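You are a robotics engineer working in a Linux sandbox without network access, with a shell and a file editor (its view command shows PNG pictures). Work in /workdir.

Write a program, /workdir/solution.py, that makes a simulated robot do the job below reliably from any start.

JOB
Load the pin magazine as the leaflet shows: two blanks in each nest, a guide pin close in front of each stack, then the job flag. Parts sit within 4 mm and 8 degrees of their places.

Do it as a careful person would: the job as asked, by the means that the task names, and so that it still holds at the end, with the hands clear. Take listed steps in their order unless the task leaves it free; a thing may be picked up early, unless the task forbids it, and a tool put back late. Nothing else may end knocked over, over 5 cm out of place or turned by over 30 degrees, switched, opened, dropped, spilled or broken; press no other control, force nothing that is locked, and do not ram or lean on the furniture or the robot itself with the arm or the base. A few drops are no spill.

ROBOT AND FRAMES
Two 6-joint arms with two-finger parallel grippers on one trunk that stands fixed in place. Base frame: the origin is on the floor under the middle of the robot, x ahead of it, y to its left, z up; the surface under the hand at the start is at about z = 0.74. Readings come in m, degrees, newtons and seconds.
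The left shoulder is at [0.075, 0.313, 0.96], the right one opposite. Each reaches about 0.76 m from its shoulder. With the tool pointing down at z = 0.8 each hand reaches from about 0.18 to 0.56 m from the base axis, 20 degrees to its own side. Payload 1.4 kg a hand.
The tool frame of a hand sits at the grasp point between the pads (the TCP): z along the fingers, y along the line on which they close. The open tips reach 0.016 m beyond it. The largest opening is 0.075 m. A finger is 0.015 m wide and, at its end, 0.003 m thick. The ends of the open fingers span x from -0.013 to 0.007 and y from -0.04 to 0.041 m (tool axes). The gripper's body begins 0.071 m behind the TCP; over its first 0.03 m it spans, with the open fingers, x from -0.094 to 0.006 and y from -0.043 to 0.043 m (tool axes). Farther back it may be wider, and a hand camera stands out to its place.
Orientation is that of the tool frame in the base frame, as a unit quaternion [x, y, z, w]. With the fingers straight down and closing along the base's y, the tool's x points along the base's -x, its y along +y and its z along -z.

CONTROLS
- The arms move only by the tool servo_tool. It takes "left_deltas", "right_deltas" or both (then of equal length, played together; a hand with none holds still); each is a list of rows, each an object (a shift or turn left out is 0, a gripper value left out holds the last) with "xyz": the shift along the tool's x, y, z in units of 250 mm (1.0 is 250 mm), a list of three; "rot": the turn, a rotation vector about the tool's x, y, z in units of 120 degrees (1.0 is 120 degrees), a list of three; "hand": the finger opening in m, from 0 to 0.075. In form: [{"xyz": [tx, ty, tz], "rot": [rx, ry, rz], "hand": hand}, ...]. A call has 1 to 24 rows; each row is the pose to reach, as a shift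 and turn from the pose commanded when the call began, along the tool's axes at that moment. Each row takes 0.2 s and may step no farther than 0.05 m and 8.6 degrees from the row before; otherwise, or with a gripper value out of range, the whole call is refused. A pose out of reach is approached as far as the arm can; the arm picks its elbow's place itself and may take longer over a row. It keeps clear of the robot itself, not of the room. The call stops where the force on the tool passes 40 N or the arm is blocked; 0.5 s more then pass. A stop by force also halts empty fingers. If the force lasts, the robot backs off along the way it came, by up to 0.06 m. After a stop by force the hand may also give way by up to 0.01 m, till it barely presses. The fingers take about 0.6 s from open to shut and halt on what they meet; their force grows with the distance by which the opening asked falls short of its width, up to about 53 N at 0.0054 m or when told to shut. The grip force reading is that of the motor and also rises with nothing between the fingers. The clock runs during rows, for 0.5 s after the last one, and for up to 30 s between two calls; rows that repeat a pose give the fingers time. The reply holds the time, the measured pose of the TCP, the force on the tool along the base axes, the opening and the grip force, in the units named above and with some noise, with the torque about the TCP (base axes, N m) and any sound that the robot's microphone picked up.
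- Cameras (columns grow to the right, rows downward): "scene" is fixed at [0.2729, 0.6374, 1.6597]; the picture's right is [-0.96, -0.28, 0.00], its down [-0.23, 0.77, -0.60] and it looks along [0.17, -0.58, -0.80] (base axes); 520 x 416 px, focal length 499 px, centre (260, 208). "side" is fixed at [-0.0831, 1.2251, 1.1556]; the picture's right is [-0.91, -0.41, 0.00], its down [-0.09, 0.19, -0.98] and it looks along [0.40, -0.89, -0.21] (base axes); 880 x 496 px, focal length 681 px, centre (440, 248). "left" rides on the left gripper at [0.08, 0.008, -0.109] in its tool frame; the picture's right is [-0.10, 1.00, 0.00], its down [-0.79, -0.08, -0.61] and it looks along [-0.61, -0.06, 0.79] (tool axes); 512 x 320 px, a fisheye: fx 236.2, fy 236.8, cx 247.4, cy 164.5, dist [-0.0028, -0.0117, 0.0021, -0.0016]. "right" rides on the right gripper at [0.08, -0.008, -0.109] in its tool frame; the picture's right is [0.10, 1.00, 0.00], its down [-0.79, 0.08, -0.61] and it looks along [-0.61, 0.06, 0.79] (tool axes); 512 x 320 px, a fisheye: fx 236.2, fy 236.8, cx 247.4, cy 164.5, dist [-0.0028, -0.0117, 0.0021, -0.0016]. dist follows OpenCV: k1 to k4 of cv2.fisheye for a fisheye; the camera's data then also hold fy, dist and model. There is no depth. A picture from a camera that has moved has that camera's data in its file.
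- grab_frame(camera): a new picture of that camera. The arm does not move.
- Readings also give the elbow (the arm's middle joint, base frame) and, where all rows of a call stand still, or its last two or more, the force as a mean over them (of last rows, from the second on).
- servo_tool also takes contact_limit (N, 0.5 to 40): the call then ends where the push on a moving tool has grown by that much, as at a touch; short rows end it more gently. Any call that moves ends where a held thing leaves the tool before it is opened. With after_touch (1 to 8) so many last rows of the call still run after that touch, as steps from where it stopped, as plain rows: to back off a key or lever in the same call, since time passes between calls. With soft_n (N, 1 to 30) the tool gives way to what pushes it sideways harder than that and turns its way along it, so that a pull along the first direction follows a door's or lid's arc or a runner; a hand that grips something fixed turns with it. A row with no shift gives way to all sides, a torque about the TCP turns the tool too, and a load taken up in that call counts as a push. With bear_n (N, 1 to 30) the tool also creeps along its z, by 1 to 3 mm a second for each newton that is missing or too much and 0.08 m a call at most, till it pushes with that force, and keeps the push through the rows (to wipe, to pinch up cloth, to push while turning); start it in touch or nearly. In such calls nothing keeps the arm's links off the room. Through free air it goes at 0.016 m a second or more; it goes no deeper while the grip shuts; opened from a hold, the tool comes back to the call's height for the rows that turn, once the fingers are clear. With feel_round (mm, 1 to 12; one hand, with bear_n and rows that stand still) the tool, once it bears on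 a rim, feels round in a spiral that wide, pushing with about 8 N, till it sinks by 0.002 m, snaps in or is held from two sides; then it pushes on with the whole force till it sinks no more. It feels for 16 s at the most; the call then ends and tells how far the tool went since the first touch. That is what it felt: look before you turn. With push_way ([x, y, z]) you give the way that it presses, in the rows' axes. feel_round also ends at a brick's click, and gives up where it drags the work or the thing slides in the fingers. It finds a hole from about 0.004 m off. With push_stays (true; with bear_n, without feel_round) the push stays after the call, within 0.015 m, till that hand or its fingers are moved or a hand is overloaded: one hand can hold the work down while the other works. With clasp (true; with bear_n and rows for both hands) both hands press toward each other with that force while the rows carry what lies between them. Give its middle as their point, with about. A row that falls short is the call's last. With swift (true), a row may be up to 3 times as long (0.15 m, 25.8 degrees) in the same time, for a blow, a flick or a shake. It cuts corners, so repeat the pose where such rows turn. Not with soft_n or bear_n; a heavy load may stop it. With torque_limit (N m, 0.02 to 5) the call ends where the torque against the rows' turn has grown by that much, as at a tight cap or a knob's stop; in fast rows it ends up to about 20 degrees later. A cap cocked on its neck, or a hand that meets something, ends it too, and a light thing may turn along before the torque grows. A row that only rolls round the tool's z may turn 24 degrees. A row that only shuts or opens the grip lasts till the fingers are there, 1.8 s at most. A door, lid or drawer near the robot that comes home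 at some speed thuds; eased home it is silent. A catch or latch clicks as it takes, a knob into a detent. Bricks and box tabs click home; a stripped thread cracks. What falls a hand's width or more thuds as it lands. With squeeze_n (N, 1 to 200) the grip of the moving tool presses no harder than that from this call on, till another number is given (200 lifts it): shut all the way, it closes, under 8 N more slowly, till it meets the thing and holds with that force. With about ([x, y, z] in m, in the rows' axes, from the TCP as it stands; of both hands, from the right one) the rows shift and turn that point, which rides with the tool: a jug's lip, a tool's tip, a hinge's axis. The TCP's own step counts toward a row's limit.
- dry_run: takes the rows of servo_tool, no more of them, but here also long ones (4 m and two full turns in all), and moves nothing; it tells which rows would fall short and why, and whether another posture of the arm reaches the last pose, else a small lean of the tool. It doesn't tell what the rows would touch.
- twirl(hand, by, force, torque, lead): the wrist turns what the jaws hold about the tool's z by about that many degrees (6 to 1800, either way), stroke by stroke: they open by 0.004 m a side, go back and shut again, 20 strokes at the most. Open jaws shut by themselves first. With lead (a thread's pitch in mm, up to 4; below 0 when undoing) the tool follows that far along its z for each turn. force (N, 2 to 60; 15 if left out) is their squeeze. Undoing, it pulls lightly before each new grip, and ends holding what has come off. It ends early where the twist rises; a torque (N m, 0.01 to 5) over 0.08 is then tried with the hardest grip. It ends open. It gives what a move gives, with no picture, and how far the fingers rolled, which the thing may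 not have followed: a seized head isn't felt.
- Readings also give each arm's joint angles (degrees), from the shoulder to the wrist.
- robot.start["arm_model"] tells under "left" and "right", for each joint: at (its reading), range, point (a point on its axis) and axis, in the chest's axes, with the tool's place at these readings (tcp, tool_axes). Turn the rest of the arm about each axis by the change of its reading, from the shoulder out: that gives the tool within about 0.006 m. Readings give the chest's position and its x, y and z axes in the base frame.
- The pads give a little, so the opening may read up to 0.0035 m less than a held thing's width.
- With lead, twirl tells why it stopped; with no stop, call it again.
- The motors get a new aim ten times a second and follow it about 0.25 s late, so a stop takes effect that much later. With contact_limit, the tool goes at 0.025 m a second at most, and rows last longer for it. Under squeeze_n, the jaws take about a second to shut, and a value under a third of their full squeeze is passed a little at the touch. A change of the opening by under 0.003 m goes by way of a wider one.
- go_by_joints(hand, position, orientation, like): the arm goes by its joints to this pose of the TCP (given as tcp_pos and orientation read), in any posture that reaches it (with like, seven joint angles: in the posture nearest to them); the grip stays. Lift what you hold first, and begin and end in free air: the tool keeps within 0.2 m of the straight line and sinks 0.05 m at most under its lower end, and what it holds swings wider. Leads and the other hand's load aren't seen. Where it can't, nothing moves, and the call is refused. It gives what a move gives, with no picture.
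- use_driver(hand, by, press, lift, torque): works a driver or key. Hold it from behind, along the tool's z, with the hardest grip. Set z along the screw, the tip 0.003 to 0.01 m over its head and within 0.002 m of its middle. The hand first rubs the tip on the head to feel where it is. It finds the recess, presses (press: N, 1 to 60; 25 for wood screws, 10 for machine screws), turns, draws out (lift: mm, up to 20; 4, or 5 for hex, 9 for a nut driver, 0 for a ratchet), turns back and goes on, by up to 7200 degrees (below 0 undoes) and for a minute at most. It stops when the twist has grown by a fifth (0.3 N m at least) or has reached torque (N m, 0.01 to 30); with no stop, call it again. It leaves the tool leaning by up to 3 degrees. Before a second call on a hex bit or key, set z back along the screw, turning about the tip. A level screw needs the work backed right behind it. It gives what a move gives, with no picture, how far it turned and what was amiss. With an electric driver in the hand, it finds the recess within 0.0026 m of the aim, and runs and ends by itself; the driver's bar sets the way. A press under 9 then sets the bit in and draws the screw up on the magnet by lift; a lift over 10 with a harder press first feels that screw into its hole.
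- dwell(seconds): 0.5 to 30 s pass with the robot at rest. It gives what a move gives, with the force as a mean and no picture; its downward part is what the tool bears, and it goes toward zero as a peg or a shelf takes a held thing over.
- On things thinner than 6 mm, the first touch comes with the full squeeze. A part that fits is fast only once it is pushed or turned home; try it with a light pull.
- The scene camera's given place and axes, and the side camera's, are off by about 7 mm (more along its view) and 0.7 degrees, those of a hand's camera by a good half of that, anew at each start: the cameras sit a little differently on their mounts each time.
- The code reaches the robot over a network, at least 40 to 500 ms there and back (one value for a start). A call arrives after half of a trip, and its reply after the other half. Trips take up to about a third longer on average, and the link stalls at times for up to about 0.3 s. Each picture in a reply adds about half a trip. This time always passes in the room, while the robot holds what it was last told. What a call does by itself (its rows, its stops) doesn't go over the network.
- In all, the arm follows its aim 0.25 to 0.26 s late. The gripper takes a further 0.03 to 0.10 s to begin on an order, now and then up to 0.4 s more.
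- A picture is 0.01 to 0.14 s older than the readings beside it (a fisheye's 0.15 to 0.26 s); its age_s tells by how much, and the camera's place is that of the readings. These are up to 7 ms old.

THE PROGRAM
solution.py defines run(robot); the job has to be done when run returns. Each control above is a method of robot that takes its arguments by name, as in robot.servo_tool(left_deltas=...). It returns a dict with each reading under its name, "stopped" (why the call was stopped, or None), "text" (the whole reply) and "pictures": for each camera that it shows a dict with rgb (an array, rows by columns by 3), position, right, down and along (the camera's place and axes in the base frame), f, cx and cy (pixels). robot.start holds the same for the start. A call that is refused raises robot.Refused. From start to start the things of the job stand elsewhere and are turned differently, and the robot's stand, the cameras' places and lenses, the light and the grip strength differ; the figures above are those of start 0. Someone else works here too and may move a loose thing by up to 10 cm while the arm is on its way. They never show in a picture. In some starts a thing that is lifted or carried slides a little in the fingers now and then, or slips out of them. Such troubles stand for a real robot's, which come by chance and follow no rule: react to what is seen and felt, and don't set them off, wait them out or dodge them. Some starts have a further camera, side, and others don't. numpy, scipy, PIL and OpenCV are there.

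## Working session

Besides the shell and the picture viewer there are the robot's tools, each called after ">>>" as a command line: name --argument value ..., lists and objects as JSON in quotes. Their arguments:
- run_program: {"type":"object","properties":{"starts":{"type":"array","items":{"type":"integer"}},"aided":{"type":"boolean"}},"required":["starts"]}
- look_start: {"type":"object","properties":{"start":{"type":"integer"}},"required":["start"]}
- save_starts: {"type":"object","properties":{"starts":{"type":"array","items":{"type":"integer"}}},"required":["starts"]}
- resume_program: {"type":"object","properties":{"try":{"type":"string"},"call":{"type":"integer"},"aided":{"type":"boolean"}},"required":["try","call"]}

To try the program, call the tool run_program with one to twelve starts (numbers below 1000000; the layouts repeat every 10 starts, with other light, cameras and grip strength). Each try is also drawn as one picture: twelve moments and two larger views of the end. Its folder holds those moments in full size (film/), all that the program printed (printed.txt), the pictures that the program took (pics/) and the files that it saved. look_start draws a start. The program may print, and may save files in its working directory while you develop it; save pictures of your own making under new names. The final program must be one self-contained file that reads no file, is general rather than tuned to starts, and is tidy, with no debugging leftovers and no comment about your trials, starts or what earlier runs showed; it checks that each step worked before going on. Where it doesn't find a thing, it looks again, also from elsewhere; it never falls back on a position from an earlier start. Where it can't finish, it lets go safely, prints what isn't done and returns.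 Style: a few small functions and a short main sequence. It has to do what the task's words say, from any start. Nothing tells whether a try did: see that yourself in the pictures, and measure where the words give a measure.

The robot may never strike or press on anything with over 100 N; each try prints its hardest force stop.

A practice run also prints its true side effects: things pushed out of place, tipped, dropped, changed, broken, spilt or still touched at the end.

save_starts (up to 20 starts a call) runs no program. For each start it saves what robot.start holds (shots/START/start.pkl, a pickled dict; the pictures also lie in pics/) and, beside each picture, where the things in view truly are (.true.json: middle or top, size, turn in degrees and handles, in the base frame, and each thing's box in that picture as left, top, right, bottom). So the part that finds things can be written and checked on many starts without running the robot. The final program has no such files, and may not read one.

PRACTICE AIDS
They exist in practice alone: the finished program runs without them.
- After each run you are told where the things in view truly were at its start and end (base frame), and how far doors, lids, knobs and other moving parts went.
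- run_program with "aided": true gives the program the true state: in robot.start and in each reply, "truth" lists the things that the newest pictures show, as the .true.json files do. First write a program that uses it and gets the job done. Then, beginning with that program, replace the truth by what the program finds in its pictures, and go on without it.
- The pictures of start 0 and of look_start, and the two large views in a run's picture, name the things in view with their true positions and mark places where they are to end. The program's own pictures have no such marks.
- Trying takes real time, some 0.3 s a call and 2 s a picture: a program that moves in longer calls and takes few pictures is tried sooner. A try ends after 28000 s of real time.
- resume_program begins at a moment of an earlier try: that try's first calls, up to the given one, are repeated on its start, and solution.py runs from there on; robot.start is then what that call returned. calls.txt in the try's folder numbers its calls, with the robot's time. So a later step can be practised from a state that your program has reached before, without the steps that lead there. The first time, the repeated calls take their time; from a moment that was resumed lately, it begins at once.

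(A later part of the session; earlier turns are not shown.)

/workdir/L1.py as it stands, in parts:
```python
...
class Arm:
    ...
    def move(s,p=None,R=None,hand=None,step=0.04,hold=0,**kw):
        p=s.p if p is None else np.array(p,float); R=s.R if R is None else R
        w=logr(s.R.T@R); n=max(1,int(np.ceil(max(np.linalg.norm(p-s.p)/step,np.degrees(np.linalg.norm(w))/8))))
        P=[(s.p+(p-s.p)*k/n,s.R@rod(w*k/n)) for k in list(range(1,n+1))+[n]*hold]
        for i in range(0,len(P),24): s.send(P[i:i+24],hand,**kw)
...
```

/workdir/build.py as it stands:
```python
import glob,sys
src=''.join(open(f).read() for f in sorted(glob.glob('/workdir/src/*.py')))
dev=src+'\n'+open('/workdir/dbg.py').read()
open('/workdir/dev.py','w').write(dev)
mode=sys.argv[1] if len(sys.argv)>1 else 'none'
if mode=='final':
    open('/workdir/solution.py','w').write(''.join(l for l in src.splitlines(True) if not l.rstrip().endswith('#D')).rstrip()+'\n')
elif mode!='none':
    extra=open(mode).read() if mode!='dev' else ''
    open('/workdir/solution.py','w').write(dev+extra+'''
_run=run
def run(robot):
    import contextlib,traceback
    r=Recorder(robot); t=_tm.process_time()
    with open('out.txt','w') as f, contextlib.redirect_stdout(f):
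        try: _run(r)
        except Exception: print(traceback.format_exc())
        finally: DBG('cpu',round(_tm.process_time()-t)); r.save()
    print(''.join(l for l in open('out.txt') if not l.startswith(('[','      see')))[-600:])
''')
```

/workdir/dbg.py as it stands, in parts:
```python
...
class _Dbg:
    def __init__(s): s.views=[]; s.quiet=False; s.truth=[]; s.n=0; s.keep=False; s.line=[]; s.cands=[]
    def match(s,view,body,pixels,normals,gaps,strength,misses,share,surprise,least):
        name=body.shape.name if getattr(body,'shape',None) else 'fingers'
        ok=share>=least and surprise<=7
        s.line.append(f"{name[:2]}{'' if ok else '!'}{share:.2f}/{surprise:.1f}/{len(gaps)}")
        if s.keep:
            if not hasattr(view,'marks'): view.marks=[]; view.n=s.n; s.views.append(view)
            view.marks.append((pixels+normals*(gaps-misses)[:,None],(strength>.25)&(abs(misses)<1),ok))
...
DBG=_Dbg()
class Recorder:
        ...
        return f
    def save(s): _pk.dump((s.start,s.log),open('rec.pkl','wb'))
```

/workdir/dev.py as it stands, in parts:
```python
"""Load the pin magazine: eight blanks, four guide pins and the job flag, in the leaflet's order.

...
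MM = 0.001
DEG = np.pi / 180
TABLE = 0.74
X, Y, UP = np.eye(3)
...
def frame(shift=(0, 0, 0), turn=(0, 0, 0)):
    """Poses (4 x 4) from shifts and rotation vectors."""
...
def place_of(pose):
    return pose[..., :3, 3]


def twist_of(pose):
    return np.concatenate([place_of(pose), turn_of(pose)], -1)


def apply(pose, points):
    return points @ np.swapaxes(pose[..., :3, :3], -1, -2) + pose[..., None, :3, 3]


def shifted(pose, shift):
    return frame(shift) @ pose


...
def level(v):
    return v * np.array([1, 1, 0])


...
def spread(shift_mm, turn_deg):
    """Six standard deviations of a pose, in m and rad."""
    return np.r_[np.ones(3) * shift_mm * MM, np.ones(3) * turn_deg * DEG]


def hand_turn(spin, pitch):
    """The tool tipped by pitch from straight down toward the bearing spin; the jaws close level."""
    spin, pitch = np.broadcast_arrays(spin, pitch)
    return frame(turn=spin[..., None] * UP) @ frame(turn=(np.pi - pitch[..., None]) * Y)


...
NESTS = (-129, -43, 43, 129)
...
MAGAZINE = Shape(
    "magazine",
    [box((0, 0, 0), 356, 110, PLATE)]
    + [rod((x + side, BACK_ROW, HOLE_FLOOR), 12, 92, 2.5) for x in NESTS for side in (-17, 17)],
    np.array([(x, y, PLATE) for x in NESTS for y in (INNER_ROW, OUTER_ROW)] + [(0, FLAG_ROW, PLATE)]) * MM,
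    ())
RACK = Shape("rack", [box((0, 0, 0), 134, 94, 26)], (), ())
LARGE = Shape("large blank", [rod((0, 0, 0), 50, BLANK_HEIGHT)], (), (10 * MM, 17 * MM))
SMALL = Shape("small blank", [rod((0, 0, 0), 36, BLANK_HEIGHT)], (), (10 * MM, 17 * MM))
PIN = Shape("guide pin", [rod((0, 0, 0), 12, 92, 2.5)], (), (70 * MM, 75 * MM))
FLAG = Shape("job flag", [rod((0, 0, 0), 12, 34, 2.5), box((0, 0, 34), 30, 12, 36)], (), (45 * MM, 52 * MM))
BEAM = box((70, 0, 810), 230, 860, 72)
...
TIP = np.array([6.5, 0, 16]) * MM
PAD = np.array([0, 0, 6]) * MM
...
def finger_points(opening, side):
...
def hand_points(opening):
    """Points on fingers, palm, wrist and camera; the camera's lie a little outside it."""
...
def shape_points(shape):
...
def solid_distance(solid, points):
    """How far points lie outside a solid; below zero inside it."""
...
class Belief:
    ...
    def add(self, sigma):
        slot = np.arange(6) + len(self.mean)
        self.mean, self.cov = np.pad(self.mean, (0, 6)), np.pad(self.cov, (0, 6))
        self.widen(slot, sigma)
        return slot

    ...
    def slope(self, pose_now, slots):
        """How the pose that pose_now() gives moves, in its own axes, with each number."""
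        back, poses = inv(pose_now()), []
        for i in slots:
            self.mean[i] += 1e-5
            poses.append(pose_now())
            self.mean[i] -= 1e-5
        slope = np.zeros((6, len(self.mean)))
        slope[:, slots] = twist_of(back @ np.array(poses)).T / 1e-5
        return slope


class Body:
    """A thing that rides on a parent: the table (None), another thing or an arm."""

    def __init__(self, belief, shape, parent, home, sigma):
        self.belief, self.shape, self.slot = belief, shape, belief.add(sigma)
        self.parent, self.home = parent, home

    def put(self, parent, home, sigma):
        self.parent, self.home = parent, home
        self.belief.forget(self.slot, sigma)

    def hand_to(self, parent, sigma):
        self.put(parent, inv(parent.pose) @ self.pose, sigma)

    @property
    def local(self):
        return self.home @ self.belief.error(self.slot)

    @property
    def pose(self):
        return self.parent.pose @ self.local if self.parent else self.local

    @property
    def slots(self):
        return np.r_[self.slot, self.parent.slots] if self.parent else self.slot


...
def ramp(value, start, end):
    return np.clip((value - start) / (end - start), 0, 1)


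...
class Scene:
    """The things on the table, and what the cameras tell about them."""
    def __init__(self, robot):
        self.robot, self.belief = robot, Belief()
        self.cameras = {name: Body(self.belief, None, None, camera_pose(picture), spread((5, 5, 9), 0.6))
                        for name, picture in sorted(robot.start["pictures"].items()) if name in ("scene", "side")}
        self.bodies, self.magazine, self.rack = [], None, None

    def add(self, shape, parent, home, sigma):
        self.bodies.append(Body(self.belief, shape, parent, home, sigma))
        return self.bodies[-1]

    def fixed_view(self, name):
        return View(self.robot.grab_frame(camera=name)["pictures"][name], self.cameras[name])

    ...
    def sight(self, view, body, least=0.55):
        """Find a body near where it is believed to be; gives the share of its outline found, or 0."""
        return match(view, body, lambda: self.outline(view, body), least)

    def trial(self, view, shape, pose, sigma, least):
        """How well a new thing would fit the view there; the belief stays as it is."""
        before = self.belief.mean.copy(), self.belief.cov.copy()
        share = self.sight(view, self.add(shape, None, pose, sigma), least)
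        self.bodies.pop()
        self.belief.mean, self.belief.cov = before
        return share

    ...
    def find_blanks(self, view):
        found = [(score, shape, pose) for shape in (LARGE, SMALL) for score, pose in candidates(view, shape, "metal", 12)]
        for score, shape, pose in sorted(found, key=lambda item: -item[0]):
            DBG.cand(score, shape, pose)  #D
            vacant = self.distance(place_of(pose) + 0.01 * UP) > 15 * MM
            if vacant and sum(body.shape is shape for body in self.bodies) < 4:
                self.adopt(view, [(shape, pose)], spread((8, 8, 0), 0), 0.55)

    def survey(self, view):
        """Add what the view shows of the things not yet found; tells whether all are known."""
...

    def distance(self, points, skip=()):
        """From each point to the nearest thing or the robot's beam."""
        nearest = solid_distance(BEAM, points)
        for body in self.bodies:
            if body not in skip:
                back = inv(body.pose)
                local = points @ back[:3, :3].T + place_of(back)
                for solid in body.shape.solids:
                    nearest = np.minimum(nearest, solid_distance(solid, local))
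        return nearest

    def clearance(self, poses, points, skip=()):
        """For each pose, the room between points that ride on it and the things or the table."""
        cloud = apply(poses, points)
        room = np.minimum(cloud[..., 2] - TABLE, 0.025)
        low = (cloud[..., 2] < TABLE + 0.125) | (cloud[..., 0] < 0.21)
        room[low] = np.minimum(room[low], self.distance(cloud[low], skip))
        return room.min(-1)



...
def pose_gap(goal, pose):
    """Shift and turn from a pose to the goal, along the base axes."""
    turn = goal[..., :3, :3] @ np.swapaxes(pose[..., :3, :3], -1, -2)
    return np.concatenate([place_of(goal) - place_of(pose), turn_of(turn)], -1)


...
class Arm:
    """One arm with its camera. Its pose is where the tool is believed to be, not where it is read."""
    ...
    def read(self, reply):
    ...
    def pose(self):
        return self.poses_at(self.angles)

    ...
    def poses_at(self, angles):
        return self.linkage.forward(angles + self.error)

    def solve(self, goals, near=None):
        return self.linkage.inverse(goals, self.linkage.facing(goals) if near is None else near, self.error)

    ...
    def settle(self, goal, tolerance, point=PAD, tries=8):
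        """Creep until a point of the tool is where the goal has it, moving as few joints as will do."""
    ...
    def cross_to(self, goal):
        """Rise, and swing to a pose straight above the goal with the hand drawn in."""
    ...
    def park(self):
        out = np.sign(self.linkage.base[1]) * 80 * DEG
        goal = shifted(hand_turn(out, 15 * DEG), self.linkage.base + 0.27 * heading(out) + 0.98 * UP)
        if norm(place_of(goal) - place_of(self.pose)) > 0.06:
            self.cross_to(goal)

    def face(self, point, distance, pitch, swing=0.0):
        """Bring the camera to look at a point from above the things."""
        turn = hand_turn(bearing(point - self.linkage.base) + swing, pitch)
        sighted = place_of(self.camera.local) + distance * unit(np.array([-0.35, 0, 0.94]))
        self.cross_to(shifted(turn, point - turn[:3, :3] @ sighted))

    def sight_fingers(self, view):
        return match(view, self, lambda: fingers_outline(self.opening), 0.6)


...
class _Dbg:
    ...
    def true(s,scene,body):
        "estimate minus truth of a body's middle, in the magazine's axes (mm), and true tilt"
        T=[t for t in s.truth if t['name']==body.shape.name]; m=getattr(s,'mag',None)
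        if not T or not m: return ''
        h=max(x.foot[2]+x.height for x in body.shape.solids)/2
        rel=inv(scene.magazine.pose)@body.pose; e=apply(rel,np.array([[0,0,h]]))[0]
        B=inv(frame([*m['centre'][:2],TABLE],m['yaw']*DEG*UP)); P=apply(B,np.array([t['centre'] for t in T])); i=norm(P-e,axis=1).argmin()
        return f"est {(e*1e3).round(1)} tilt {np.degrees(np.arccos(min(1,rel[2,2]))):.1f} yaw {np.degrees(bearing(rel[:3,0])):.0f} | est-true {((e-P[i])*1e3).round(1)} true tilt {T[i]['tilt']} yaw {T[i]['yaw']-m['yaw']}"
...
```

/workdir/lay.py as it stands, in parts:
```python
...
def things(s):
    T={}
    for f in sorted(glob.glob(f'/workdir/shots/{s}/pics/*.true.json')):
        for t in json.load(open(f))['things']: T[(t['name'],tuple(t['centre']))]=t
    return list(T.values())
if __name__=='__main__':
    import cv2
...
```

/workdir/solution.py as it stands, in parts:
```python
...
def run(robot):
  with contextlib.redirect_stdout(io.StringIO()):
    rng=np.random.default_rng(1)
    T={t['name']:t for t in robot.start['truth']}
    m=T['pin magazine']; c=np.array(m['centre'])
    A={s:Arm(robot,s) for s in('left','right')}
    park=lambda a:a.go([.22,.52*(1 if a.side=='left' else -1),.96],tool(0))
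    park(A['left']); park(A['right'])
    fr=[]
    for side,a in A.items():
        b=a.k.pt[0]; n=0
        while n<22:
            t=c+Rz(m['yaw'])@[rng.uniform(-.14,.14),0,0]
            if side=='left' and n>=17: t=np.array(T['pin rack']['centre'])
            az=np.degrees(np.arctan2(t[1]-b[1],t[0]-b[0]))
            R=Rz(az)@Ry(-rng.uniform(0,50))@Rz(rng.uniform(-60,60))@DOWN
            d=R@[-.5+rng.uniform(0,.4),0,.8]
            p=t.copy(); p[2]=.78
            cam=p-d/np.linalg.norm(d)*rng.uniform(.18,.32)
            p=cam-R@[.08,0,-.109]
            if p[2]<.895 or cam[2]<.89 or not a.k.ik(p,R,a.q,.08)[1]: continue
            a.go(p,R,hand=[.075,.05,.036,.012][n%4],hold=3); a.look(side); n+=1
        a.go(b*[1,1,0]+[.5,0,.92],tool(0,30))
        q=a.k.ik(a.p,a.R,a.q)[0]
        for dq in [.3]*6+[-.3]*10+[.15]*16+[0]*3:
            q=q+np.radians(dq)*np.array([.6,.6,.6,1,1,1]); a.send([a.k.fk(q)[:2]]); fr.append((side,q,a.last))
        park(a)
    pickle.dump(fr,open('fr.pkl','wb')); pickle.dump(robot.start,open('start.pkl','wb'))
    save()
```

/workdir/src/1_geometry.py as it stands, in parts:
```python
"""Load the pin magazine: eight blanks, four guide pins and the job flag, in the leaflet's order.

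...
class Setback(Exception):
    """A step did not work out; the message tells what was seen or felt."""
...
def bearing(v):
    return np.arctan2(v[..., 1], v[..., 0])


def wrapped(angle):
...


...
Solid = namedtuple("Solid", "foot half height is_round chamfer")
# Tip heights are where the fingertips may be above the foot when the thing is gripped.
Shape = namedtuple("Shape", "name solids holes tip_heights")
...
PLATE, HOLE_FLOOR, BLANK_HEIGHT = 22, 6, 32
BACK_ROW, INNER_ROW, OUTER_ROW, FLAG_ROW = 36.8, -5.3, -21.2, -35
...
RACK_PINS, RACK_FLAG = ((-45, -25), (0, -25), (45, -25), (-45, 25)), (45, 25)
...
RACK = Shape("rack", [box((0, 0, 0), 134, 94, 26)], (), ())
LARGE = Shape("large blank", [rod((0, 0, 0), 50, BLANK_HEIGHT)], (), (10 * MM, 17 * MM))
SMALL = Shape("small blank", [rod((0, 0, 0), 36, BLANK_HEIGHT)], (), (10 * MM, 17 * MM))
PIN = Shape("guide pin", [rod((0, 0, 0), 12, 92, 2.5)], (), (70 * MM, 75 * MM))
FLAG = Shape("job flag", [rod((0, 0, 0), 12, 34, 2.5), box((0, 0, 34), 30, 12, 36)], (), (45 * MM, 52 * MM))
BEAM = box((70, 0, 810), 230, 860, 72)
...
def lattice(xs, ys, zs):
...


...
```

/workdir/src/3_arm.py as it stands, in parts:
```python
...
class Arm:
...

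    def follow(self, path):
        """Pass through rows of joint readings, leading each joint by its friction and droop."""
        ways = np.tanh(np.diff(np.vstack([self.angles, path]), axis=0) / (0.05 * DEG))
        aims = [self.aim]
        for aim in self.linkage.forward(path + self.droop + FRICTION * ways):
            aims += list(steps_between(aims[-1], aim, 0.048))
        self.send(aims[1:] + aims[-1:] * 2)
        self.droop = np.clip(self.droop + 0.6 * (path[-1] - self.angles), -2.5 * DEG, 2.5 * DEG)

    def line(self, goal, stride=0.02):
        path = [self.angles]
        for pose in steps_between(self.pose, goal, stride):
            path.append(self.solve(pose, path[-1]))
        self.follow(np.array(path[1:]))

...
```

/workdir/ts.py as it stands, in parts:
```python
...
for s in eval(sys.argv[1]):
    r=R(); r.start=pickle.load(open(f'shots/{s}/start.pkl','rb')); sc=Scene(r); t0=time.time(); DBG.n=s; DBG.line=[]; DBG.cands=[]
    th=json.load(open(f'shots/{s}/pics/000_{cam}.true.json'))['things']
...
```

View /workdir/v/a.png

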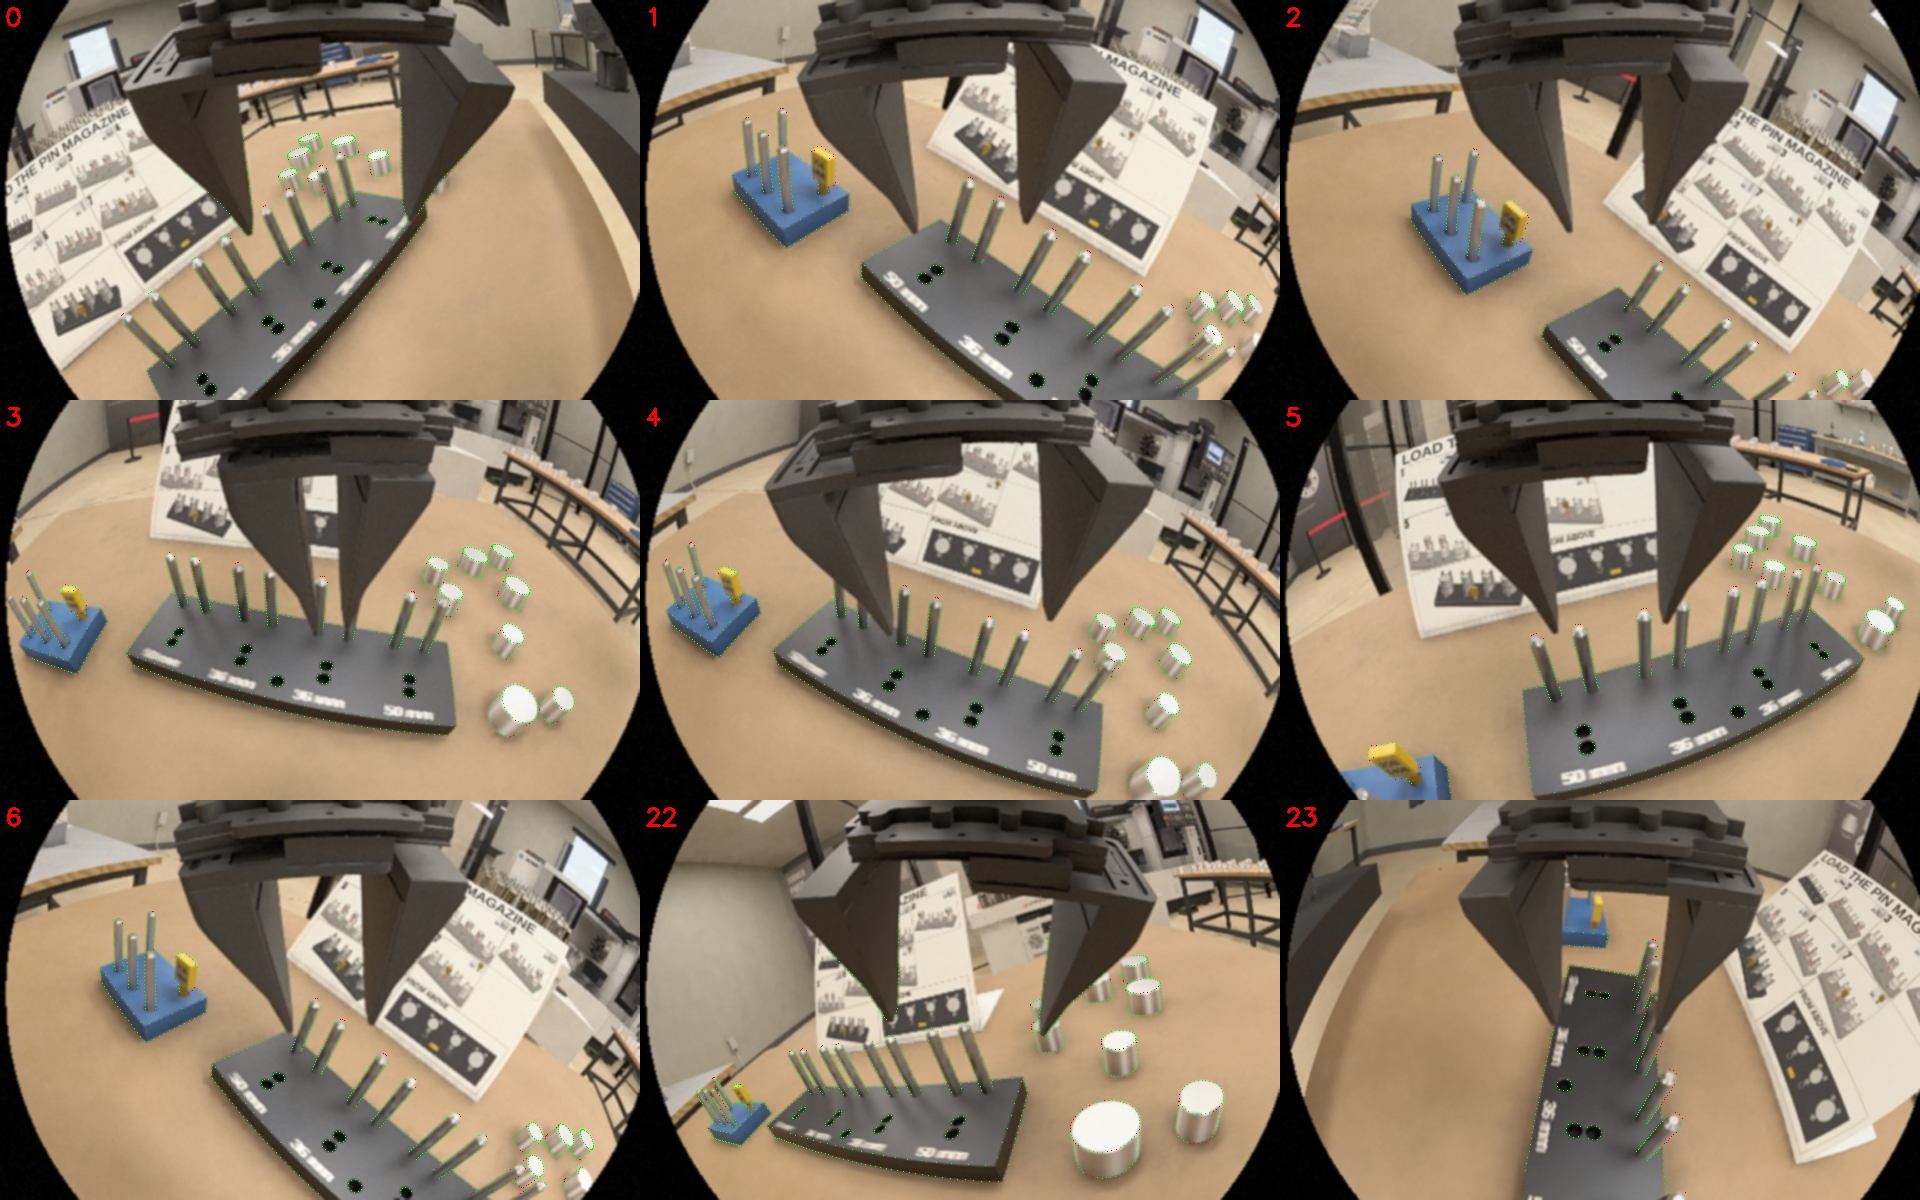

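```bash
cd /workdir && python - <<'E'
import re
p='src/2_vision.py'; s=open(p).read()
s=s.replace('''        back, poses = inv(pose_now()), []
''','''        back, poses, slots = inv(pose_now()), [], slots[self.cov[slots, slots] > 0]
''')
s=s.replace('''"""A thing that rides on a parent: the table (None), another thing or an arm."""''','''"""A thing that rides on a parent: another thing, an arm or nothing."""''')
s=s.replace('''        self.bodies, self.magazine, self.rack = [], None, None
''','''        self.table = Body(self.belief, None, None, np.eye(4), np.zeros(6))
        self.bodies, self.magazine, self.rack = [], None, None
''')
s=s.replace('self.add(shape, None, pose, sigma)','self.add(shape, self.table, pose, sigma)')
s=s.replace('''        nearest = solid_distance(BEAM, points)
        for body in self.bodies:
            if body not in skip:
                back = inv(body.pose)
                local = points @ back[:3, :3].T + place_of(back)
                for solid in body.shape.solids:
                    nearest = np.minimum(nearest, solid_distance(solid, local))
        return nearest
''','''        nearest = np.minimum(solid_distance(BEAM, points), enough)
        for body in self.bodies:
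            if body not in skip:
                local = apply(inv(body.pose), points)
                for solid in body.shape.solids:
                    near = np.flatnonzero(abs(local[:, 0] - solid.foot[0]) < solid.half[0] + enough)
                    near = near[abs(local[near, 1] - solid.foot[1]) < solid.half[1] + enough]
                    nearest[near] = np.minimum(nearest[near], solid_distance(solid, local[near]))
        return nearest
''').replace('''def distance(self, points, skip=()):
        """From each point to the nearest thing or the robot's beam."""''','''def distance(self, points, skip=(), enough=0.02):
        """From each point to the nearest thing or the robot's beam, up to a distance that is enough."""''')
s=s.replace("self.distance(place_of(pose) + 0.01 * UP) > 15 * MM","self.distance(place_of(pose[None]) + 0.01 * UP)[0] > 15 * MM")
s=s.replace("room = np.minimum(cloud[..., 2] - TABLE, 0.025)","room = np.minimum(cloud[..., 2] - TABLE, 0.02)")
open(p,'w').write(s)
E
cat > tp.py <<'E'
from dev import *
import pickle,json,sys,time
from lay import things
class R: pass
SH={x.name:x for x in (LARGE,SMALL,PIN,FLAG)}; SH['pin magazine']=MAGAZINE; SH['pin rack']=RACK
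def world(s):
    r=R(); r.start=pickle.load(open(f'shots/{s}/start.pkl','rb')); sc=Scene(r)
    T={}
    for k in range(s%10,60,10):
        for t in things(k):
            if not any(u['name']==t['name'] and norm(np.subtract(u['centre'],t['centre']))<.01 for u in T.values()): T[len(T)]=t
    for t in T.values():
        b=sc.add(SH[t['name']],sc.table,frame([*t['centre'][:2],t['foot_top_z'][0]],t['yaw']*DEG*UP),spread(1,1))
        if b.shape is MAGAZINE: sc.magazine=b
        if b.shape is RACK: sc.rack=b
    for b in sc.bodies:
        if b.shape is PIN or b.shape is FLAG: b.hand_to(sc.rack,spread(1,1))
    return sc,[Arm(sc,k) for k in('left','right')]
if __name__=='__main__':
  for s in range(10):
    sc,A=world(s); print('layout',s,len(sc.bodies))
    for x in NESTS:
        sh=LARGE if abs(x)>100 else SMALL; w=2*sh.solids[0].half[0]; y=10.5 if sh is LARGE else 19.4; o=[]
        pts=np.vstack([hand_points(w+.008),finger_points(w,1),finger_points(w,-1)])
        for a in A:
            for off in (0,3,6,10,15):
                seat=sc.magazine.pose@frame(np.array([x,y-off,22])*MM)
                P=np.arange(0,76,5); S=np.arange(-180,180,5)
                turn=hand_turn((S+90)*DEG,P[:,None]*DEG); pad,tip=np.moveaxis(apply(turn,np.array([PAD,TIP])),-2,0)
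                tools=seat@shifted(turn,(.014-tip)*UP-level(pad))
                q=a.solve(tools); g=pose_gap(tools,a.poses_at(q)); ok=(norm(g[...,:3],axis=-1)<MM)&(norm(g[...,3:],axis=-1)<DEG)
                c=np.full(ok.shape,-1.); 
                if ok.any(): c[ok]=sc.clearance(tools[ok],pts,[b for b in sc.bodies if 'blank' in b.shape.name])
                f=c>.002
                if f.any():
                    i=np.unravel_index(c.argmax(),c.shape); fr=f[:,abs(S)<90].any(1)
                    o.append(f"{a.side[0]} r{norm(level(seat[:3,3])-a.linkage.base):.2f} off{off} front p{P[fr][[0,-1]] if fr.any() else '-'} best {c.max()*1e3:.0f}@p{P[i[0]]},s{S[i[1]]}"); break
        print('   ',x,' | '.join(o))
E
export OMP_NUM_THREADS=1 OPENBLAS_NUM_THREADS=1; python build.py && time python tp.py
```

```text
layout 0 15
    -129 l r0.37 off0 front p[ 0 65] best 12@p45,s0 | r r0.62 off0 front p[35 65] best 12@p45,s0
    -43 l r0.43 off3 front p[35 65] best 5@p45,s0 | r r0.58 off3 front p[35 65] best 5@p45,s0
    43 l r0.49 off3 front p[35 65] best 5@p0,s-170 | r r0.55 off3 front p[35 65] best 5@p45,s0
    129 l r0.56 off0 front p[25 65] best 12@p45,s0 | r r0.52 off0 front p[10 65] best 12@p45,s0
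layout 1 15
    -129 l r0.53 off0 front p[10 65] best 12@p45,s0 | r r0.62 off0 front p[30 65] best 12@p45,s0
    -43 l r0.59 off3 front p[35 65] best 5@p45,s0 | r r0.59 off3 front p[35 65] best 5@p45,s0
    43 l r0.65 off3 front p[50 65] best 4@p55,s0 | r r0.57 off3 front p[35 65] best 5@p45,s0
    129 l r0.71 off3 front p[65 65] best 3@p65,s-25 | r r0.56 off0 front p[20 65] best 12@p45,s0
layout 2 15
    -129 l r0.62 off0 front p[35 65] best 12@p45,s0 | r r0.59 off6 front p[55 65] best 3@p55,s30
    -43 l r0.58 off3 front p[35 65] best 5@p45,s0 | r r0.50 off0 front p- best 5@p0,s-180
    43 l r0.54 off3 front p[35 65] best 5@p45,s0 | r r0.42 off0 front p- best 5@p0,s-180
    129 l r0.51 off0 front p[ 5 65] best 12@p45,s0 | r r0.34 off0 front p[ 0 55] best 14@p0,s-180
layout 3 15
    -129 l r0.37 off0 front p[ 0 60] best 14@p0,s-180 | r r0.58 off0 front p[25 65] best 12@p45,s0
    -43 l r0.45 off0 front p- best 5@p0,s-180 | r r0.63 off3 front p[40 65] best 5@p45,s0
    43 l r0.54 off3 front p- best 3@p0,s165 | r r0.68 off3 front p[60 65] best 4@p60,s0
    129 l r0.62 off15 front p[45 65] best 7@p60,s-40 | r r0.73 off6 front p[65 65] best 3@p65,s-30
layout 4 15
    -129 l r0.51 off0 front p[ 5 65] best 12@p45,s0 | r r0.56 off0 front p[20 65] best 12@p45,s0
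    -43 l r0.58 off3 front p[35 65] best 5@p45,s0 | r r0.55 off3 front p[35 65] best 5@p45,s0
    43 l r0.65 off3 front p[60 65] best 4@p65,s0 | r r0.54 off3 front p[35 65] best 5@p45,s0
    129 l r0.71 off6 front p[65 65] best 3@p65,s-30 | r r0.53 off0 front p[10 65] best 12@p45,s0
layout 5 15
    -129 l r0.39 off0 front p[ 0 65] best 14@p0,s-180 | r r0.59 off0 front p[25 65] best 12@p45,s0
    -43 l r0.48 off0 front p- best 5@p0,s-180 | r r0.61 off3 front p[35 65] best 5@p45,s0
    43 l r0.56 off6 front p[40 65] best 4@p45,s-10 | r r0.64 off3 front p[40 65] best 5@p45,s0
    129 l r0.65 off6 front p[60 65] best 3@p60,s-30 | r r0.67 off0 front p[45 65] best 12@p50,s0
layout 6 15
    -129 l r0.51 off0 front p[ 5 65] best 12@p45,s0 | r r0.67 off0 front p[55 65] best 4@p60,s15
    -43 l r0.52 off3 front p[35 65] best 5@p45,s0 | r r0.60 off3 front p[40 65] best 5@p45,s0
    43 l r0.54 off3 front p[35 65] best 5@p45,s0 | r r0.53 off3 front p[35 65] best 5@p45,s0
    129 l r0.57 off0 front p[20 65] best 12@p45,s0 | r r0.46 off0 front p[ 0 65] best 12@p45,s0
layout 7 15
    -129 l r0.33 off0 front p[0 0] best 14@p0,s-180 | r r0.57 off0 front p[20 65] best 12@p45,s0
    -43 l r0.40 off0 front p- best 5@p0,s-180 | r r0.63 off3 front p[40 65] best 5@p45,s0
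    43 l r0.48 off0 front p- best 5@p0,s-180 | r r0.69 off6 front p[65 65] best 3@p65,s-10
    129 l r0.57 off0 front p- best 2@p60,s-180
layout 8 15
    -129 l r0.64 off0 front p[35 65] best 12@p45,s0 | r r0.63 off6 front p[65 65] best 3@p65,s30
    -43 l r0.60 off3 front p[35 65] best 5@p45,s0 | r r0.54 off3 front p- best 5@p0,s-170
    43 l r0.56 off3 front p[35 65] best 5@p45,s0 | r r0.45 off0 front p- best 5@p0,s-180
    129 l r0.54 off0 front p[15 65] best 12@p45,s0 | r r0.37 off0 front p[ 0 65] best 14@p0,s-180
layout 9 15
    -129 l r0.51 off0 front p[10 65] best 12@p45,s0 | r r0.67 off0 front p[55 65] best 4@p60,s15
    -43 l r0.52 off3 front p[35 65] best 5@p45,s0 | r r0.60 off3 front p[40 65] best 5@p45,s0
    43 l r0.54 off3 front p[35 65] best 5@p45,s0 | r r0.53 off3 front p[35 65] best 5@p45,s0
    129 l r0.57 off0 front p[20 65] best 12@p45,s0 | r r0.46 off0 front p[ 0 65] best 12@p45,s0
real	0m27.221s
user	0m25.429s
sys	0m1.748s
```

```bash
cd /workdir && python - <<'E'
p='src/1_geometry.py'; s=open(p).read()
s=s.replace("(10 * MM, 17 * MM)","(12, 20)").replace("(70 * MM, 75 * MM)","(70, 77)").replace("(45 * MM, 52 * MM)","(46, 55)")
s=s.replace("# Tip heights are where the fingertips may be above the foot when the thing is gripped.","# Tip heights: how many mm above its foot the fingertips may be on a gripped thing, the firmer grip first.")
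open(p,'w').write(s)
p='src/3_arm.py'; s=open(p).read()
s=s.replace("def follow(self, path):","def follow(self, path, free=True):").replace('''        self.droop = np.clip(self.droop + 0.6 * (path[-1] - self.angles), -2.5 * DEG, 2.5 * DEG)
''','''        DBG.moves.append((self.side, DBG.n, free, path[-1], self.droop, ways[-1], self.angles, bool(self.held)))  #D
        if free:
            self.droop = np.clip(self.droop + 0.6 * (path[-1] - self.angles), -2.5 * DEG, 2.5 * DEG)
''').replace("def line(self, goal, stride=0.02):","def line(self, goal, stride=0.02, free=True):").replace("self.follow(np.array(path[1:]))","self.follow(np.array(path[1:]), free)")
open(p,'w').write(s)
p='dbg.py'; s=open(p).read()
s=s.replace("s.cands=[]\n","s.cands=[]; s.moves=[]\n",1).replace("def save(s): _pk.dump((s.start,s.log),open('rec.pkl','wb'))","""def save(s):
        _pk.dump((s.start,s.log),open('rec.pkl','wb')); _pk.dump((DBG.moves,DBG.marks),open('dbg.pkl','wb'))""")
s=s.replace("s.moves=[]","s.moves=[]; s.marks={}").replace("        if s.keep:\n","        s.marks.setdefault(s.n,[]).append((np.float32(pixels+normals*(gaps-misses)[:,None]),(strength>.25)&(abs(misses)<1),ok))\n        if s.keep:\n")
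open(p,'w').write(s)
E
cat > src/4_plan.py <<'E'

# ---------------------------------------------------------------- choosing grips

Seat = namedtuple("Seat", "name shape parent place")
# Start and end are the part's poses on its parent and on the seat's; grip is the tool's pose on the part.
Move = namedtuple("Move", "cost arm part grip start seat end")

PITCHES = np.array([0, 12, 24, 35, 45, 52, 57, 61]) * DEG
SPINS = frame(turn=np.outer(np.arange(0, 360, 10) * DEG, UP))
PICK_GAP, RELEASE_GAP = 20 * MM, 9 * MM
RELAY_COST = 4


def seats_of(magazine):
    """The places to fill, in the leaflet's order."""
    nests = [(n, NESTS[n - 1], shape, row) for shape, row, numbers in
             ((LARGE, OUTER_ROW, (1, 4)), (SMALL, INNER_ROW, (2, 3))) for n in numbers]
    seats = []
    for (layer, word), (n, x, shape, _) in product(enumerate(("lower", "upper")), nests):
        y = BACK_ROW - np.sqrt((shape.solids[0].half[0] / MM + 6) ** 2 - 17 ** 2)
        seats.append((f"the {word} blank of nest {n}", shape, (x, y, PLATE + layer * BLANK_HEIGHT)))
    seats += [(f"the guide pin of nest {n}", PIN, (x, row, HOLE_FLOOR)) for n, x, _, row in nests]
    seats.append(("the job flag", FLAG, (0, FLAG_ROW, HOLE_FLOOR)))
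    return [Seat(name, shape, magazine, np.array(place) * MM) for name, shape, place in seats]


def is_blank(shape):
    return shape is LARGE or shape is SMALL


def width_of(shape, grip):
    solid = shape.solids[-1]
    return 2 * (solid.half[0] if solid.is_round else solid.half @ abs(grip[:2, 1]).round())


def grips_of(shape):
    """Costs and poses of the tool on a part, with the part's axis running through the fingertips."""
    costs, grips = [], []
    for quarter, pitch, (shallow, height) in product(range(4 if shape is FLAG else 1), PITCHES,
                                                     enumerate(shape.tip_heights)):
        turn = hand_turn(quarter * np.pi / 2, pitch)
        costs.append(0.7 * shallow + (pitch - 35 * DEG) ** 2)
        grips.append(shifted(turn, height * MM * UP - turn[:3, :3] @ [8 * MM * np.sin(pitch), 0, TIP[2]]))
    return np.array(costs), np.array(grips)


def starts_of(part):
    """Costs and poses that all describe the part as it stands."""
    poses = part.local[None] if part.shape is FLAG else part.local @ SPINS
    return np.zeros(len(poses)), poses


def ends_of(seat):
    """Costs and poses in which a part may be let go at a seat."""
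    if seat.shape is FLAG:
        return np.array([0, 2.0]), shifted(SPINS[::len(SPINS) // 2], seat.place)
    ways = [(0, 0, 0)]
    if is_blank(seat.shape) and seat.parent.shape is MAGAZINE:
        ways += [(2, 0, 7), (4, 7, 7), (6, 13, 0)]
    rim = seat.shape.solids[0].half[0] * X
    poses = [shifted(SPINS @ frame(-rim, -lean * DEG * Y) @ frame(rim), seat.place - short * MM * Y)
             for _, short, lean in ways]
    return np.repeat([way[0] for way in ways], len(SPINS)), np.vstack(poses)


def reach_cost(arm, tools):
    """How near each pose brings the arm to its joint limits; infinite if out of reach."""
    costs = np.full(tools.shape[:-2], np.inf)
    near = norm(level(place_of(tools) - 0.16 * tools[..., :3, 2]) - arm.linkage.base, axis=-1) < 0.62
    if near.any():
        angles = arm.solve(tools[near])
        miss = norm(pose_gap(tools[near], arm.poses_at(angles)) / spread(1, 1), axis=-1)
        margin = np.minimum(angles - arm.linkage.low, arm.linkage.high - angles)
        strain = (ramp(margin, 15 * DEG, 0) ** 2).sum(-1) + 0.1 * angles[:, 5] ** 2
        costs[near] = np.where(miss < 1, strain, np.inf)
    return costs


def room_cost(clearance):
    return np.where(clearance > MM, 6 * MM / np.clip(clearance, MM, 12 * MM) - 0.5, np.inf)


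def best_holds(arm, shape, grips, parent, choices, gap, skip):
    """For each grip, the cost and the pose of the part that suits the arm best among the choices."""
    tools = parent.pose @ choices[1] @ grips[:, None]
    costs = choices[0] + reach_cost(arm, tools)
    for grip, row, row_tools in zip(grips, costs, tools):
        width = width_of(shape, grip)
        points = np.vstack([hand_points(width + gap), finger_points(width, 1), finger_points(width, -1)])
        best = np.inf
        for batch in np.array_split(np.argsort(row), 1 + len(row) // 12):
            batch = batch[row[batch] < best]
            if len(batch):
                row[batch] += room_cost(arm.scene.clearance(row_tools[batch], points, skip))
                best = min(best, row[batch].min())
    return costs.min(1), choices[1][costs.argmin(1)]


def side_seats(scene, shape, arms):
    """Free places where a part can be set down to be gripped anew."""
    if not is_blank(shape):
        holes = [(scene.rack, np.r_[place, HOLE_FLOOR] * MM) for place in RACK_PINS + (RACK_FLAG,)]
        holes += [(scene.magazine, level(hole) + HOLE_FLOOR * MM * UP) for hole in MAGAZINE.holes]
        return [Seat("a free hole", shape, parent, place) for parent, place in holes
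                if scene.distance(apply(parent.pose, place[None] + 0.04 * UP))[0] > 15 * MM]
    spots = lattice(np.arange(0.3, 0.58, 0.025), np.arange(-0.35, 0.36, 0.025), [TABLE])
    room = scene.distance(spots + 0.01 * UP, enough=0.11)
    reach = np.max([norm(level(spots) - arm.linkage.base, axis=1) for arm in arms], 0)
    score, seats = np.where(room > 0.055, 3 * room - reach, -np.inf), []
    while len(seats) < 6 and score.max() > -np.inf:
        seats.append(Seat("a free spot", shape, scene.table, spots[score.argmax()]))
        score[norm(spots - seats[-1].place, axis=1) < 0.08] = -np.inf
    return seats


def plan_move(scene, arms, parts, seat):
    """The cheapest move that brings one of the parts to the seat, or to a side seat on the way there."""
    shape, held = seat.shape, [part for part in parts if part.parent in arms]
    costs, grips = grips_of(shape)
    if held:
        costs, grips = np.r_[0, costs], np.vstack([inv(held[0].local)[None], grips])
        picks = [(held[0].parent, held[0], (np.r_[0, np.inf + costs[1:]], [None] * len(grips)))]
    else:
        picks = [(arm, part, best_holds(arm, shape, grips, part.parent, starts_of(part), PICK_GAP, [part]))
                 for arm, part in product(arms, parts)]

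    def ends(goal, gap):
        return {arm: best_holds(arm, shape, grips, goal.parent, ends_of(goal), gap, held) for arm in arms}

    def moves(goal, goal_ends, extra):
        for arm, part, (pick_costs, starts) in picks:
            total = costs + pick_costs + goal_ends[arm][0] + extra
            i = total.argmin()
            yield Move(total[i], arm, part, grips[i], starts[i], goal, goal_ends[arm][1][i])

    final = ends(seat, RELEASE_GAP)
    found = list(moves(seat, final, 0))
    if all(move.cost > RELAY_COST + 1 for move in found):
        for side_seat in side_seats(scene, shape, arms):
            between = ends(side_seat, PICK_GAP)
            onward = min((costs + between[arm][0] + final[arm][0]).min() for arm in arms)
            found += moves(side_seat, between, RELAY_COST + onward)
    if all(move.cost == np.inf for move in found):
        raise Setback(f"no {shape.name} can be brought there")
    return min(found, key=lambda move: move.cost)

E
cat > tp2.py <<'E'
from tp import *
def desc(m):
    t=m.part.parent.pose@m.start@m.grip; e=m.end@m.grip
    return f"{m.arm.side[0]}{m.cost:.1f} p{np.degrees(np.arccos(-m.grip[2,2])):.0f}h{apply(m.grip,TIP[None])[0,2]*1e3:.0f}s{wrapped(bearing(e[:3,1])-np.pi)/DEG:.0f}"+(f" off{norm((m.end[:2,3]-m.seat.place[:2]))*1e3:.0f}" if norm(m.end[:3,3]-m.seat.place)>1e-4 else '')+('' if m.seat.name.startswith('the') else f' SPOT{m.seat.place[:2].round(2)}')+(' FLIP' if m.part.shape is FLAG and m.end[0,0]<0 else '')
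if __name__=='__main__':
  for s in eval(sys.argv[1]):
    sc,A=world(s); used=[]; o=[]; t0=time.time()
    for seat in seats_of(sc.magazine):
        for k in range(3):
            P=[b for b in sc.bodies if b.shape is seat.shape and b not in used]
            try: m=plan_move(sc,A,P,seat)
            except Setback as e:
                o.append('FAIL'); P[0].put(sc.magazine,frame(seat.place),spread(1,1)); used.append(P[0]); break
            o.append(desc(m)); m.part.put(m.seat.parent,frame(m.seat.place,bearing(m.end[:3,0])*UP),spread(1,1))
            if m.seat is seat: used.append(m.part); break
    print(s,round(time.time()-t0),' | '.join(o))
E
export OMP_NUM_THREADS=1 OPENBLAS_NUM_THREADS=1; python build.py && (python tp2.py 'range(5)' & python tp2.py 'range(5,10)'; wait)
```

```text
0 12 r0.1 p45h11s0 | r0.1 p45h11s0 | r0.9 p52h12s0 | r0.9 p52h12s0 | r0.1 p45h11s0 | r0.1 p35h11s0 | r0.9 p52h12s0 | l1.0 p52h12s0 | l1.7 p57h77s0 | l1.6 p61h77s0 | l1.5 p61h77s0 | l1.6 p61h77s0 | l0.1 p35h45s0
1 10 r0.1 p45h11s0 | r0.1 p45h11s0 | r0.9 p52h12s0 | r0.9 p52h12s0 | r0.1 p45h11s0 | r0.1 p35h11s0 | r0.9 p52h12s0 | r1.0 p52h12s0 | r1.5 p61h77s0 | r1.5 p61h77s0 | l1.5 p61h77s0 | l1.6 p61h77s0 | l0.1 p35h45s0
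2 12 r3.3 p52h12s30 off0 | r1.0 p35h11s10 | r1.4 p0h12s-180 | r1.5 p0h12s-180 | r3.6 p52h12s30 off0 | r1.0 p35h11s10 | r1.6 p0h12s-180 | r4.6 p45h11s10 off0 | l1.6 p61h77s0 | l1.5 p61h77s0 | l1.5 p61h77s0 | l1.5 p61h77s0 | l0.1 p35h45s0
3 12 r0.1 p45h11s0 | r4.4 p57h20s-30 off0 | r0.9 p52h12s0 | r3.1 p57h20s0 off0 | r0.1 p45h11s0 | r4.4 p57h20s-30 off0 | r0.9 p52h12s0 | r3.1 p57h20s0 off0 | l2.3 p24h76s-180 | l6.1 p61h77s-160 | l2.2 p24h76s-180 | l2.7 p35h76s-170 | l1.4 p12h45s0
4 12 r0.1 p45h11s0 | r0.1 p45h11s0 | r0.9 p52h12s0 | r0.9 p52h12s0 | r0.1 p45h11s0 | FAIL | r0.9 p52h12s0 | r0.9 p52h12s0 | r1.5 p61h77s0 | r1.5 p61h77s0 | r1.5 p61h77s0 | l1.7 p61h77s-10 | l0.1 p45h45s0
5 12 r0.1 p45h11s0 | r0.1 p52h12s0 | r0.9 p52h12s0 | r0.9 p52h12s0 | r0.1 p45h11s0 | r0.3 p52h12s0 | r0.9 p52h12s0 | r1.0 p52h12s0 | l2.0 p61h77s-10 | l5.5 p35h69s-90 SPOT[ 0.   -0.04] | r1.5 p61h77s0 | l1.9 p61h77s-10 | l2.1 p61h77s-20 | l0.2 p24h45s-90
6 13 l0.1 p45h11s0 | r0.1 p45h11s0 | l0.9 p52h12s0 | r1.0 p52h12s0 | r1.3 p57h20s20 | r0.1 p45h11s0 | r1.0 p52h12s0 | r1.0 p52h12s0 | l1.5 p61h77s0 | l1.5 p61h77s0 | l1.5 p61h77s0 | l1.5 p61h77s0 | l0.0 p35h45s0
7 16 r0.1 p45h11s0 | r9.0 p45h11s-50 SPOT[0.4 0. ] | l4.9 p57h12s-180 | r0.9 p52h12s0 | r3.7 p57h20s-10 off0 | r0.1 p45h11s0 | r9.1 p52h12s-50 SPOT[0.4 0. ] | l5.0 p52h12s-40 off7 | r0.9 p52h12s0 | r3.8 p57h20s-10 off0 | l2.3 p24h76s-180 | l3.2 p45h76s-170 | l2.1 p24h76s-180 | l2.1 p24h76s-180 | l2.1 p24h45s-90 FLIP
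8 12 l0.1 p45h11s0 | r0.4 p45h11s10 | l1.7 p57h20s0 | r1.4 p0h12s-180 | r3.8 p57h20s30 off0 | r0.4 p45h11s10 | r4.6 p52h12s20 off7 | r1.6 p45h11s0 | l1.5 p61h77s0 | l1.5 p61h77s0 | l1.5 p61h77s0 | l1.5 p61h77s0 | l0.0 p35h45s0
9 11 l0.1 p45h11s0 | r0.2 p45h11s0 | r1.0 p52h12s0 | r1.0 p52h12s0 | r1.5 p57h20s20 | r0.2 p52h12s0 | r1.0 p52h12s0 | r1.0 p52h12s0 | l1.5 p61h77s0 | l1.5 p61h77s0 | l1.5 p61h77s0 | l1.5 p61h77s0 | l0.0 p35h45s0
```

```bash
cd /workdir && python - <<'E'
p='src/4_plan.py'; s=open(p).read()
s=s.replace('''    ways = [(0, 0, 0)]
    if is_blank(seat.shape) and seat.parent.shape is MAGAZINE:
''','''    if seat.shape is PIN:
        return np.zeros(len(SPINS)), shifted(SPINS, seat.place + 6 * MM * UP)
    ways = [(0, 0, 0)]
    if seat.parent.shape is MAGAZINE:
''').replace("costs.append(0.7 * shallow + (pitch - 35 * DEG) ** 2)","costs.append(0.7 * shallow + 3 * (pitch - 32 * DEG) ** 2)")
open(p,'w').write(s)
E
cat > src/5_job.py <<'E'

# ---------------------------------------------------------------- the job

class Loader:
    def __init__(self, robot):
        self.scene = Scene(robot)
        self.belief = self.scene.belief
        self.arms = [Arm(self.scene, side) for side in ("left", "right")]
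        self.seats = []

    def make_way(self, arm=None):
        for other in self.arms:
            if other is not arm:
                other.park()

    def look(self, arm, wanted=None):
        """Take a picture with a hand and sight what it shows; tells whether the wanted thing was found."""
        scene, view = self.scene, arm.view()
        near = sorted(scene.bodies, key=lambda body: norm(place_of(body.pose) - place_of(arm.pose)))
        bodies = dict.fromkeys(body for body in [scene.magazine, scene.rack, *near[:7], wanted] if body)
        found = [body for body in bodies if scene.sight(view, body, 0.6)]
        DBG("look", arm.side, DBG.true(scene, wanted) if wanted else "", "F", arm.force)  #D
        return wanted in found

    def get_bearings(self):
        scene = self.scene
        self.make_way()
        for name in scene.cameras:
            if scene.survey(scene.fixed_view(name)):
                break
        DBG("survey", len(scene.bodies))  #D
        for arm in self.arms:
            self.make_way(arm)
            for along, distance, pitch, swing in ((0, 0.34, 15, 0), (0, 0.3, 40, 0), (0.08, 0.26, 25, 35),
                                                  (-0.08, 0.26, 25, -35)):
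                point = place_of(scene.magazine.pose @ frame((along, 0, 0.03)))
                arm.face(point, distance, pitch * DEG, swing * DEG)
                if not swing:
                    arm.sight_fingers(arm.view())
                self.look(arm)
        self.seats = seats_of(scene.magazine)

    def pick(self, arm, part, grip):
        width, top = width_of(part.shape, grip), shape_points(part.shape)[:, 2].max()
        over = (top - apply(grip, TIP[None])[0, 2] + 14 * MM) * UP
        arm.cross_to(part.pose @ grip)
        arm.grip(width + PICK_GAP)
        self.look(arm, part)
        arm.line(shifted(part.pose @ grip, over))
        if not self.look(arm, part):
            raise Setback(f"the {part.shape.name} is not where it was")
        arm.settle(shifted(part.pose @ grip, 0.8 * over), 2 * MM)
        arm.line(part.pose @ grip, 0.01)
        self.look(arm, part)
        arm.settle(part.pose @ grip, MM)
        arm.grip(0)
        DBG("closed", arm.opening, arm.force)  #D
        if not -5 * MM < arm.opening - width < 2 * MM:
            raise Setback(f"the fingers shut to {arm.opening / MM:.0f} mm on a {part.shape.name}")
        in_hand, across = inv(arm.pose) @ part.pose, abs(grip[:3, 1]).round()
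        lean = twist_of(grip @ in_hand) * np.r_[1 - across, across]
        part.put(arm, inv(grip) @ frame(lean[:3], lean[3:]), spread(1.2 - 0.6 * across, 0.4 + 0.4 * across))
        arm.line(shifted(arm.pose, 35 * MM * UP), 0.007)
        self.look(arm, part)

    def place(self, arm, part, seat, end):
        def tool(front, lift):
            return seat.parent.pose @ shifted(end, np.array([0, -front, lift]) * MM) @ inv(part.local)

        width = width_of(part.shape, inv(part.local))
        blank = is_blank(part.shape)
        stations = ((22, 12), (6, 5)) if blank else ((8, 24), (3, 16 + 6 * (part.shape is FLAG)))
        arm.cross_to(tool(*stations[0]))
        self.look(arm, part)
        for station in stations:
            arm.line(tool(*station), 0.012)
            self.look(arm, part)
        if blank:
            arm.settle(tool(1.5, 3), 0.8 * MM)
            self.look(arm, part)
            arm.line(tool(-2, -2), 0.002, free=False)
        else:
            arm.settle(tool(0.3, stations[-1][1] - 2), 0.7 * MM, place_of(part.local))
            self.look(arm, part)
            arm.line(tool(0.3, 0), 0.003, free=False)
        self.look(arm, part)
        arm.grip(width + RELEASE_GAP)
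        here = inv(seat.parent.pose) @ part.pose
        place = level(place_of(here)) + seat.place[2] * UP if blank else seat.place
        part.put(seat.parent, frame(place, bearing(here[:3, 0]) * UP),
                 spread((2, 2, 0), 0) if blank else spread((0.5, 0.5, 3), 2))
        self.look(arm, part)
        arm.line(shifted(arm.pose, 0.03 * UP - 4 * MM * seat.parent.pose[:3, 1]), 0.008)
        self.look(arm, part)

    def carry(self, move):
        DBG("MOVE", move.seat.name, move.arm.side, round(move.cost, 1), "pitch", round(np.degrees(np.arccos(-move.grip[2, 2]))), "spin", round(wrapped(bearing(move.end[:3, 1]) - np.pi) / DEG), "tip", apply(move.grip, TIP[None])[0] * 1e3, "off", (place_of(move.end) - move.seat.place) * 1e3)  #D
        self.make_way(move.arm)
        move.part.put(move.part.parent, move.start,
                      spread((3, 3, 0), 0) if is_blank(move.part.shape) else spread((0.4, 0.4, 0), (0.5, 0.5, 2)))
        self.pick(move.arm, move.part, move.grip)
        self.place(move.arm, move.part, move.seat, move.end)

    def load(self):
        done = []
        for seat in self.seats:
            for _ in range(3):
                parts = [body for body in self.scene.bodies if body.shape is seat.shape and body not in done]
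                move = plan_move(self.scene, self.arms, parts, seat)
                self.carry(move)
                if move.seat is seat:
                    done.append(move.part)
                    break


def run(robot):
    loader = Loader(robot)
    loader.get_bearings()
    loader.load()
    loader.make_way()
E
python build.py dev
```

```text
(no output)
```

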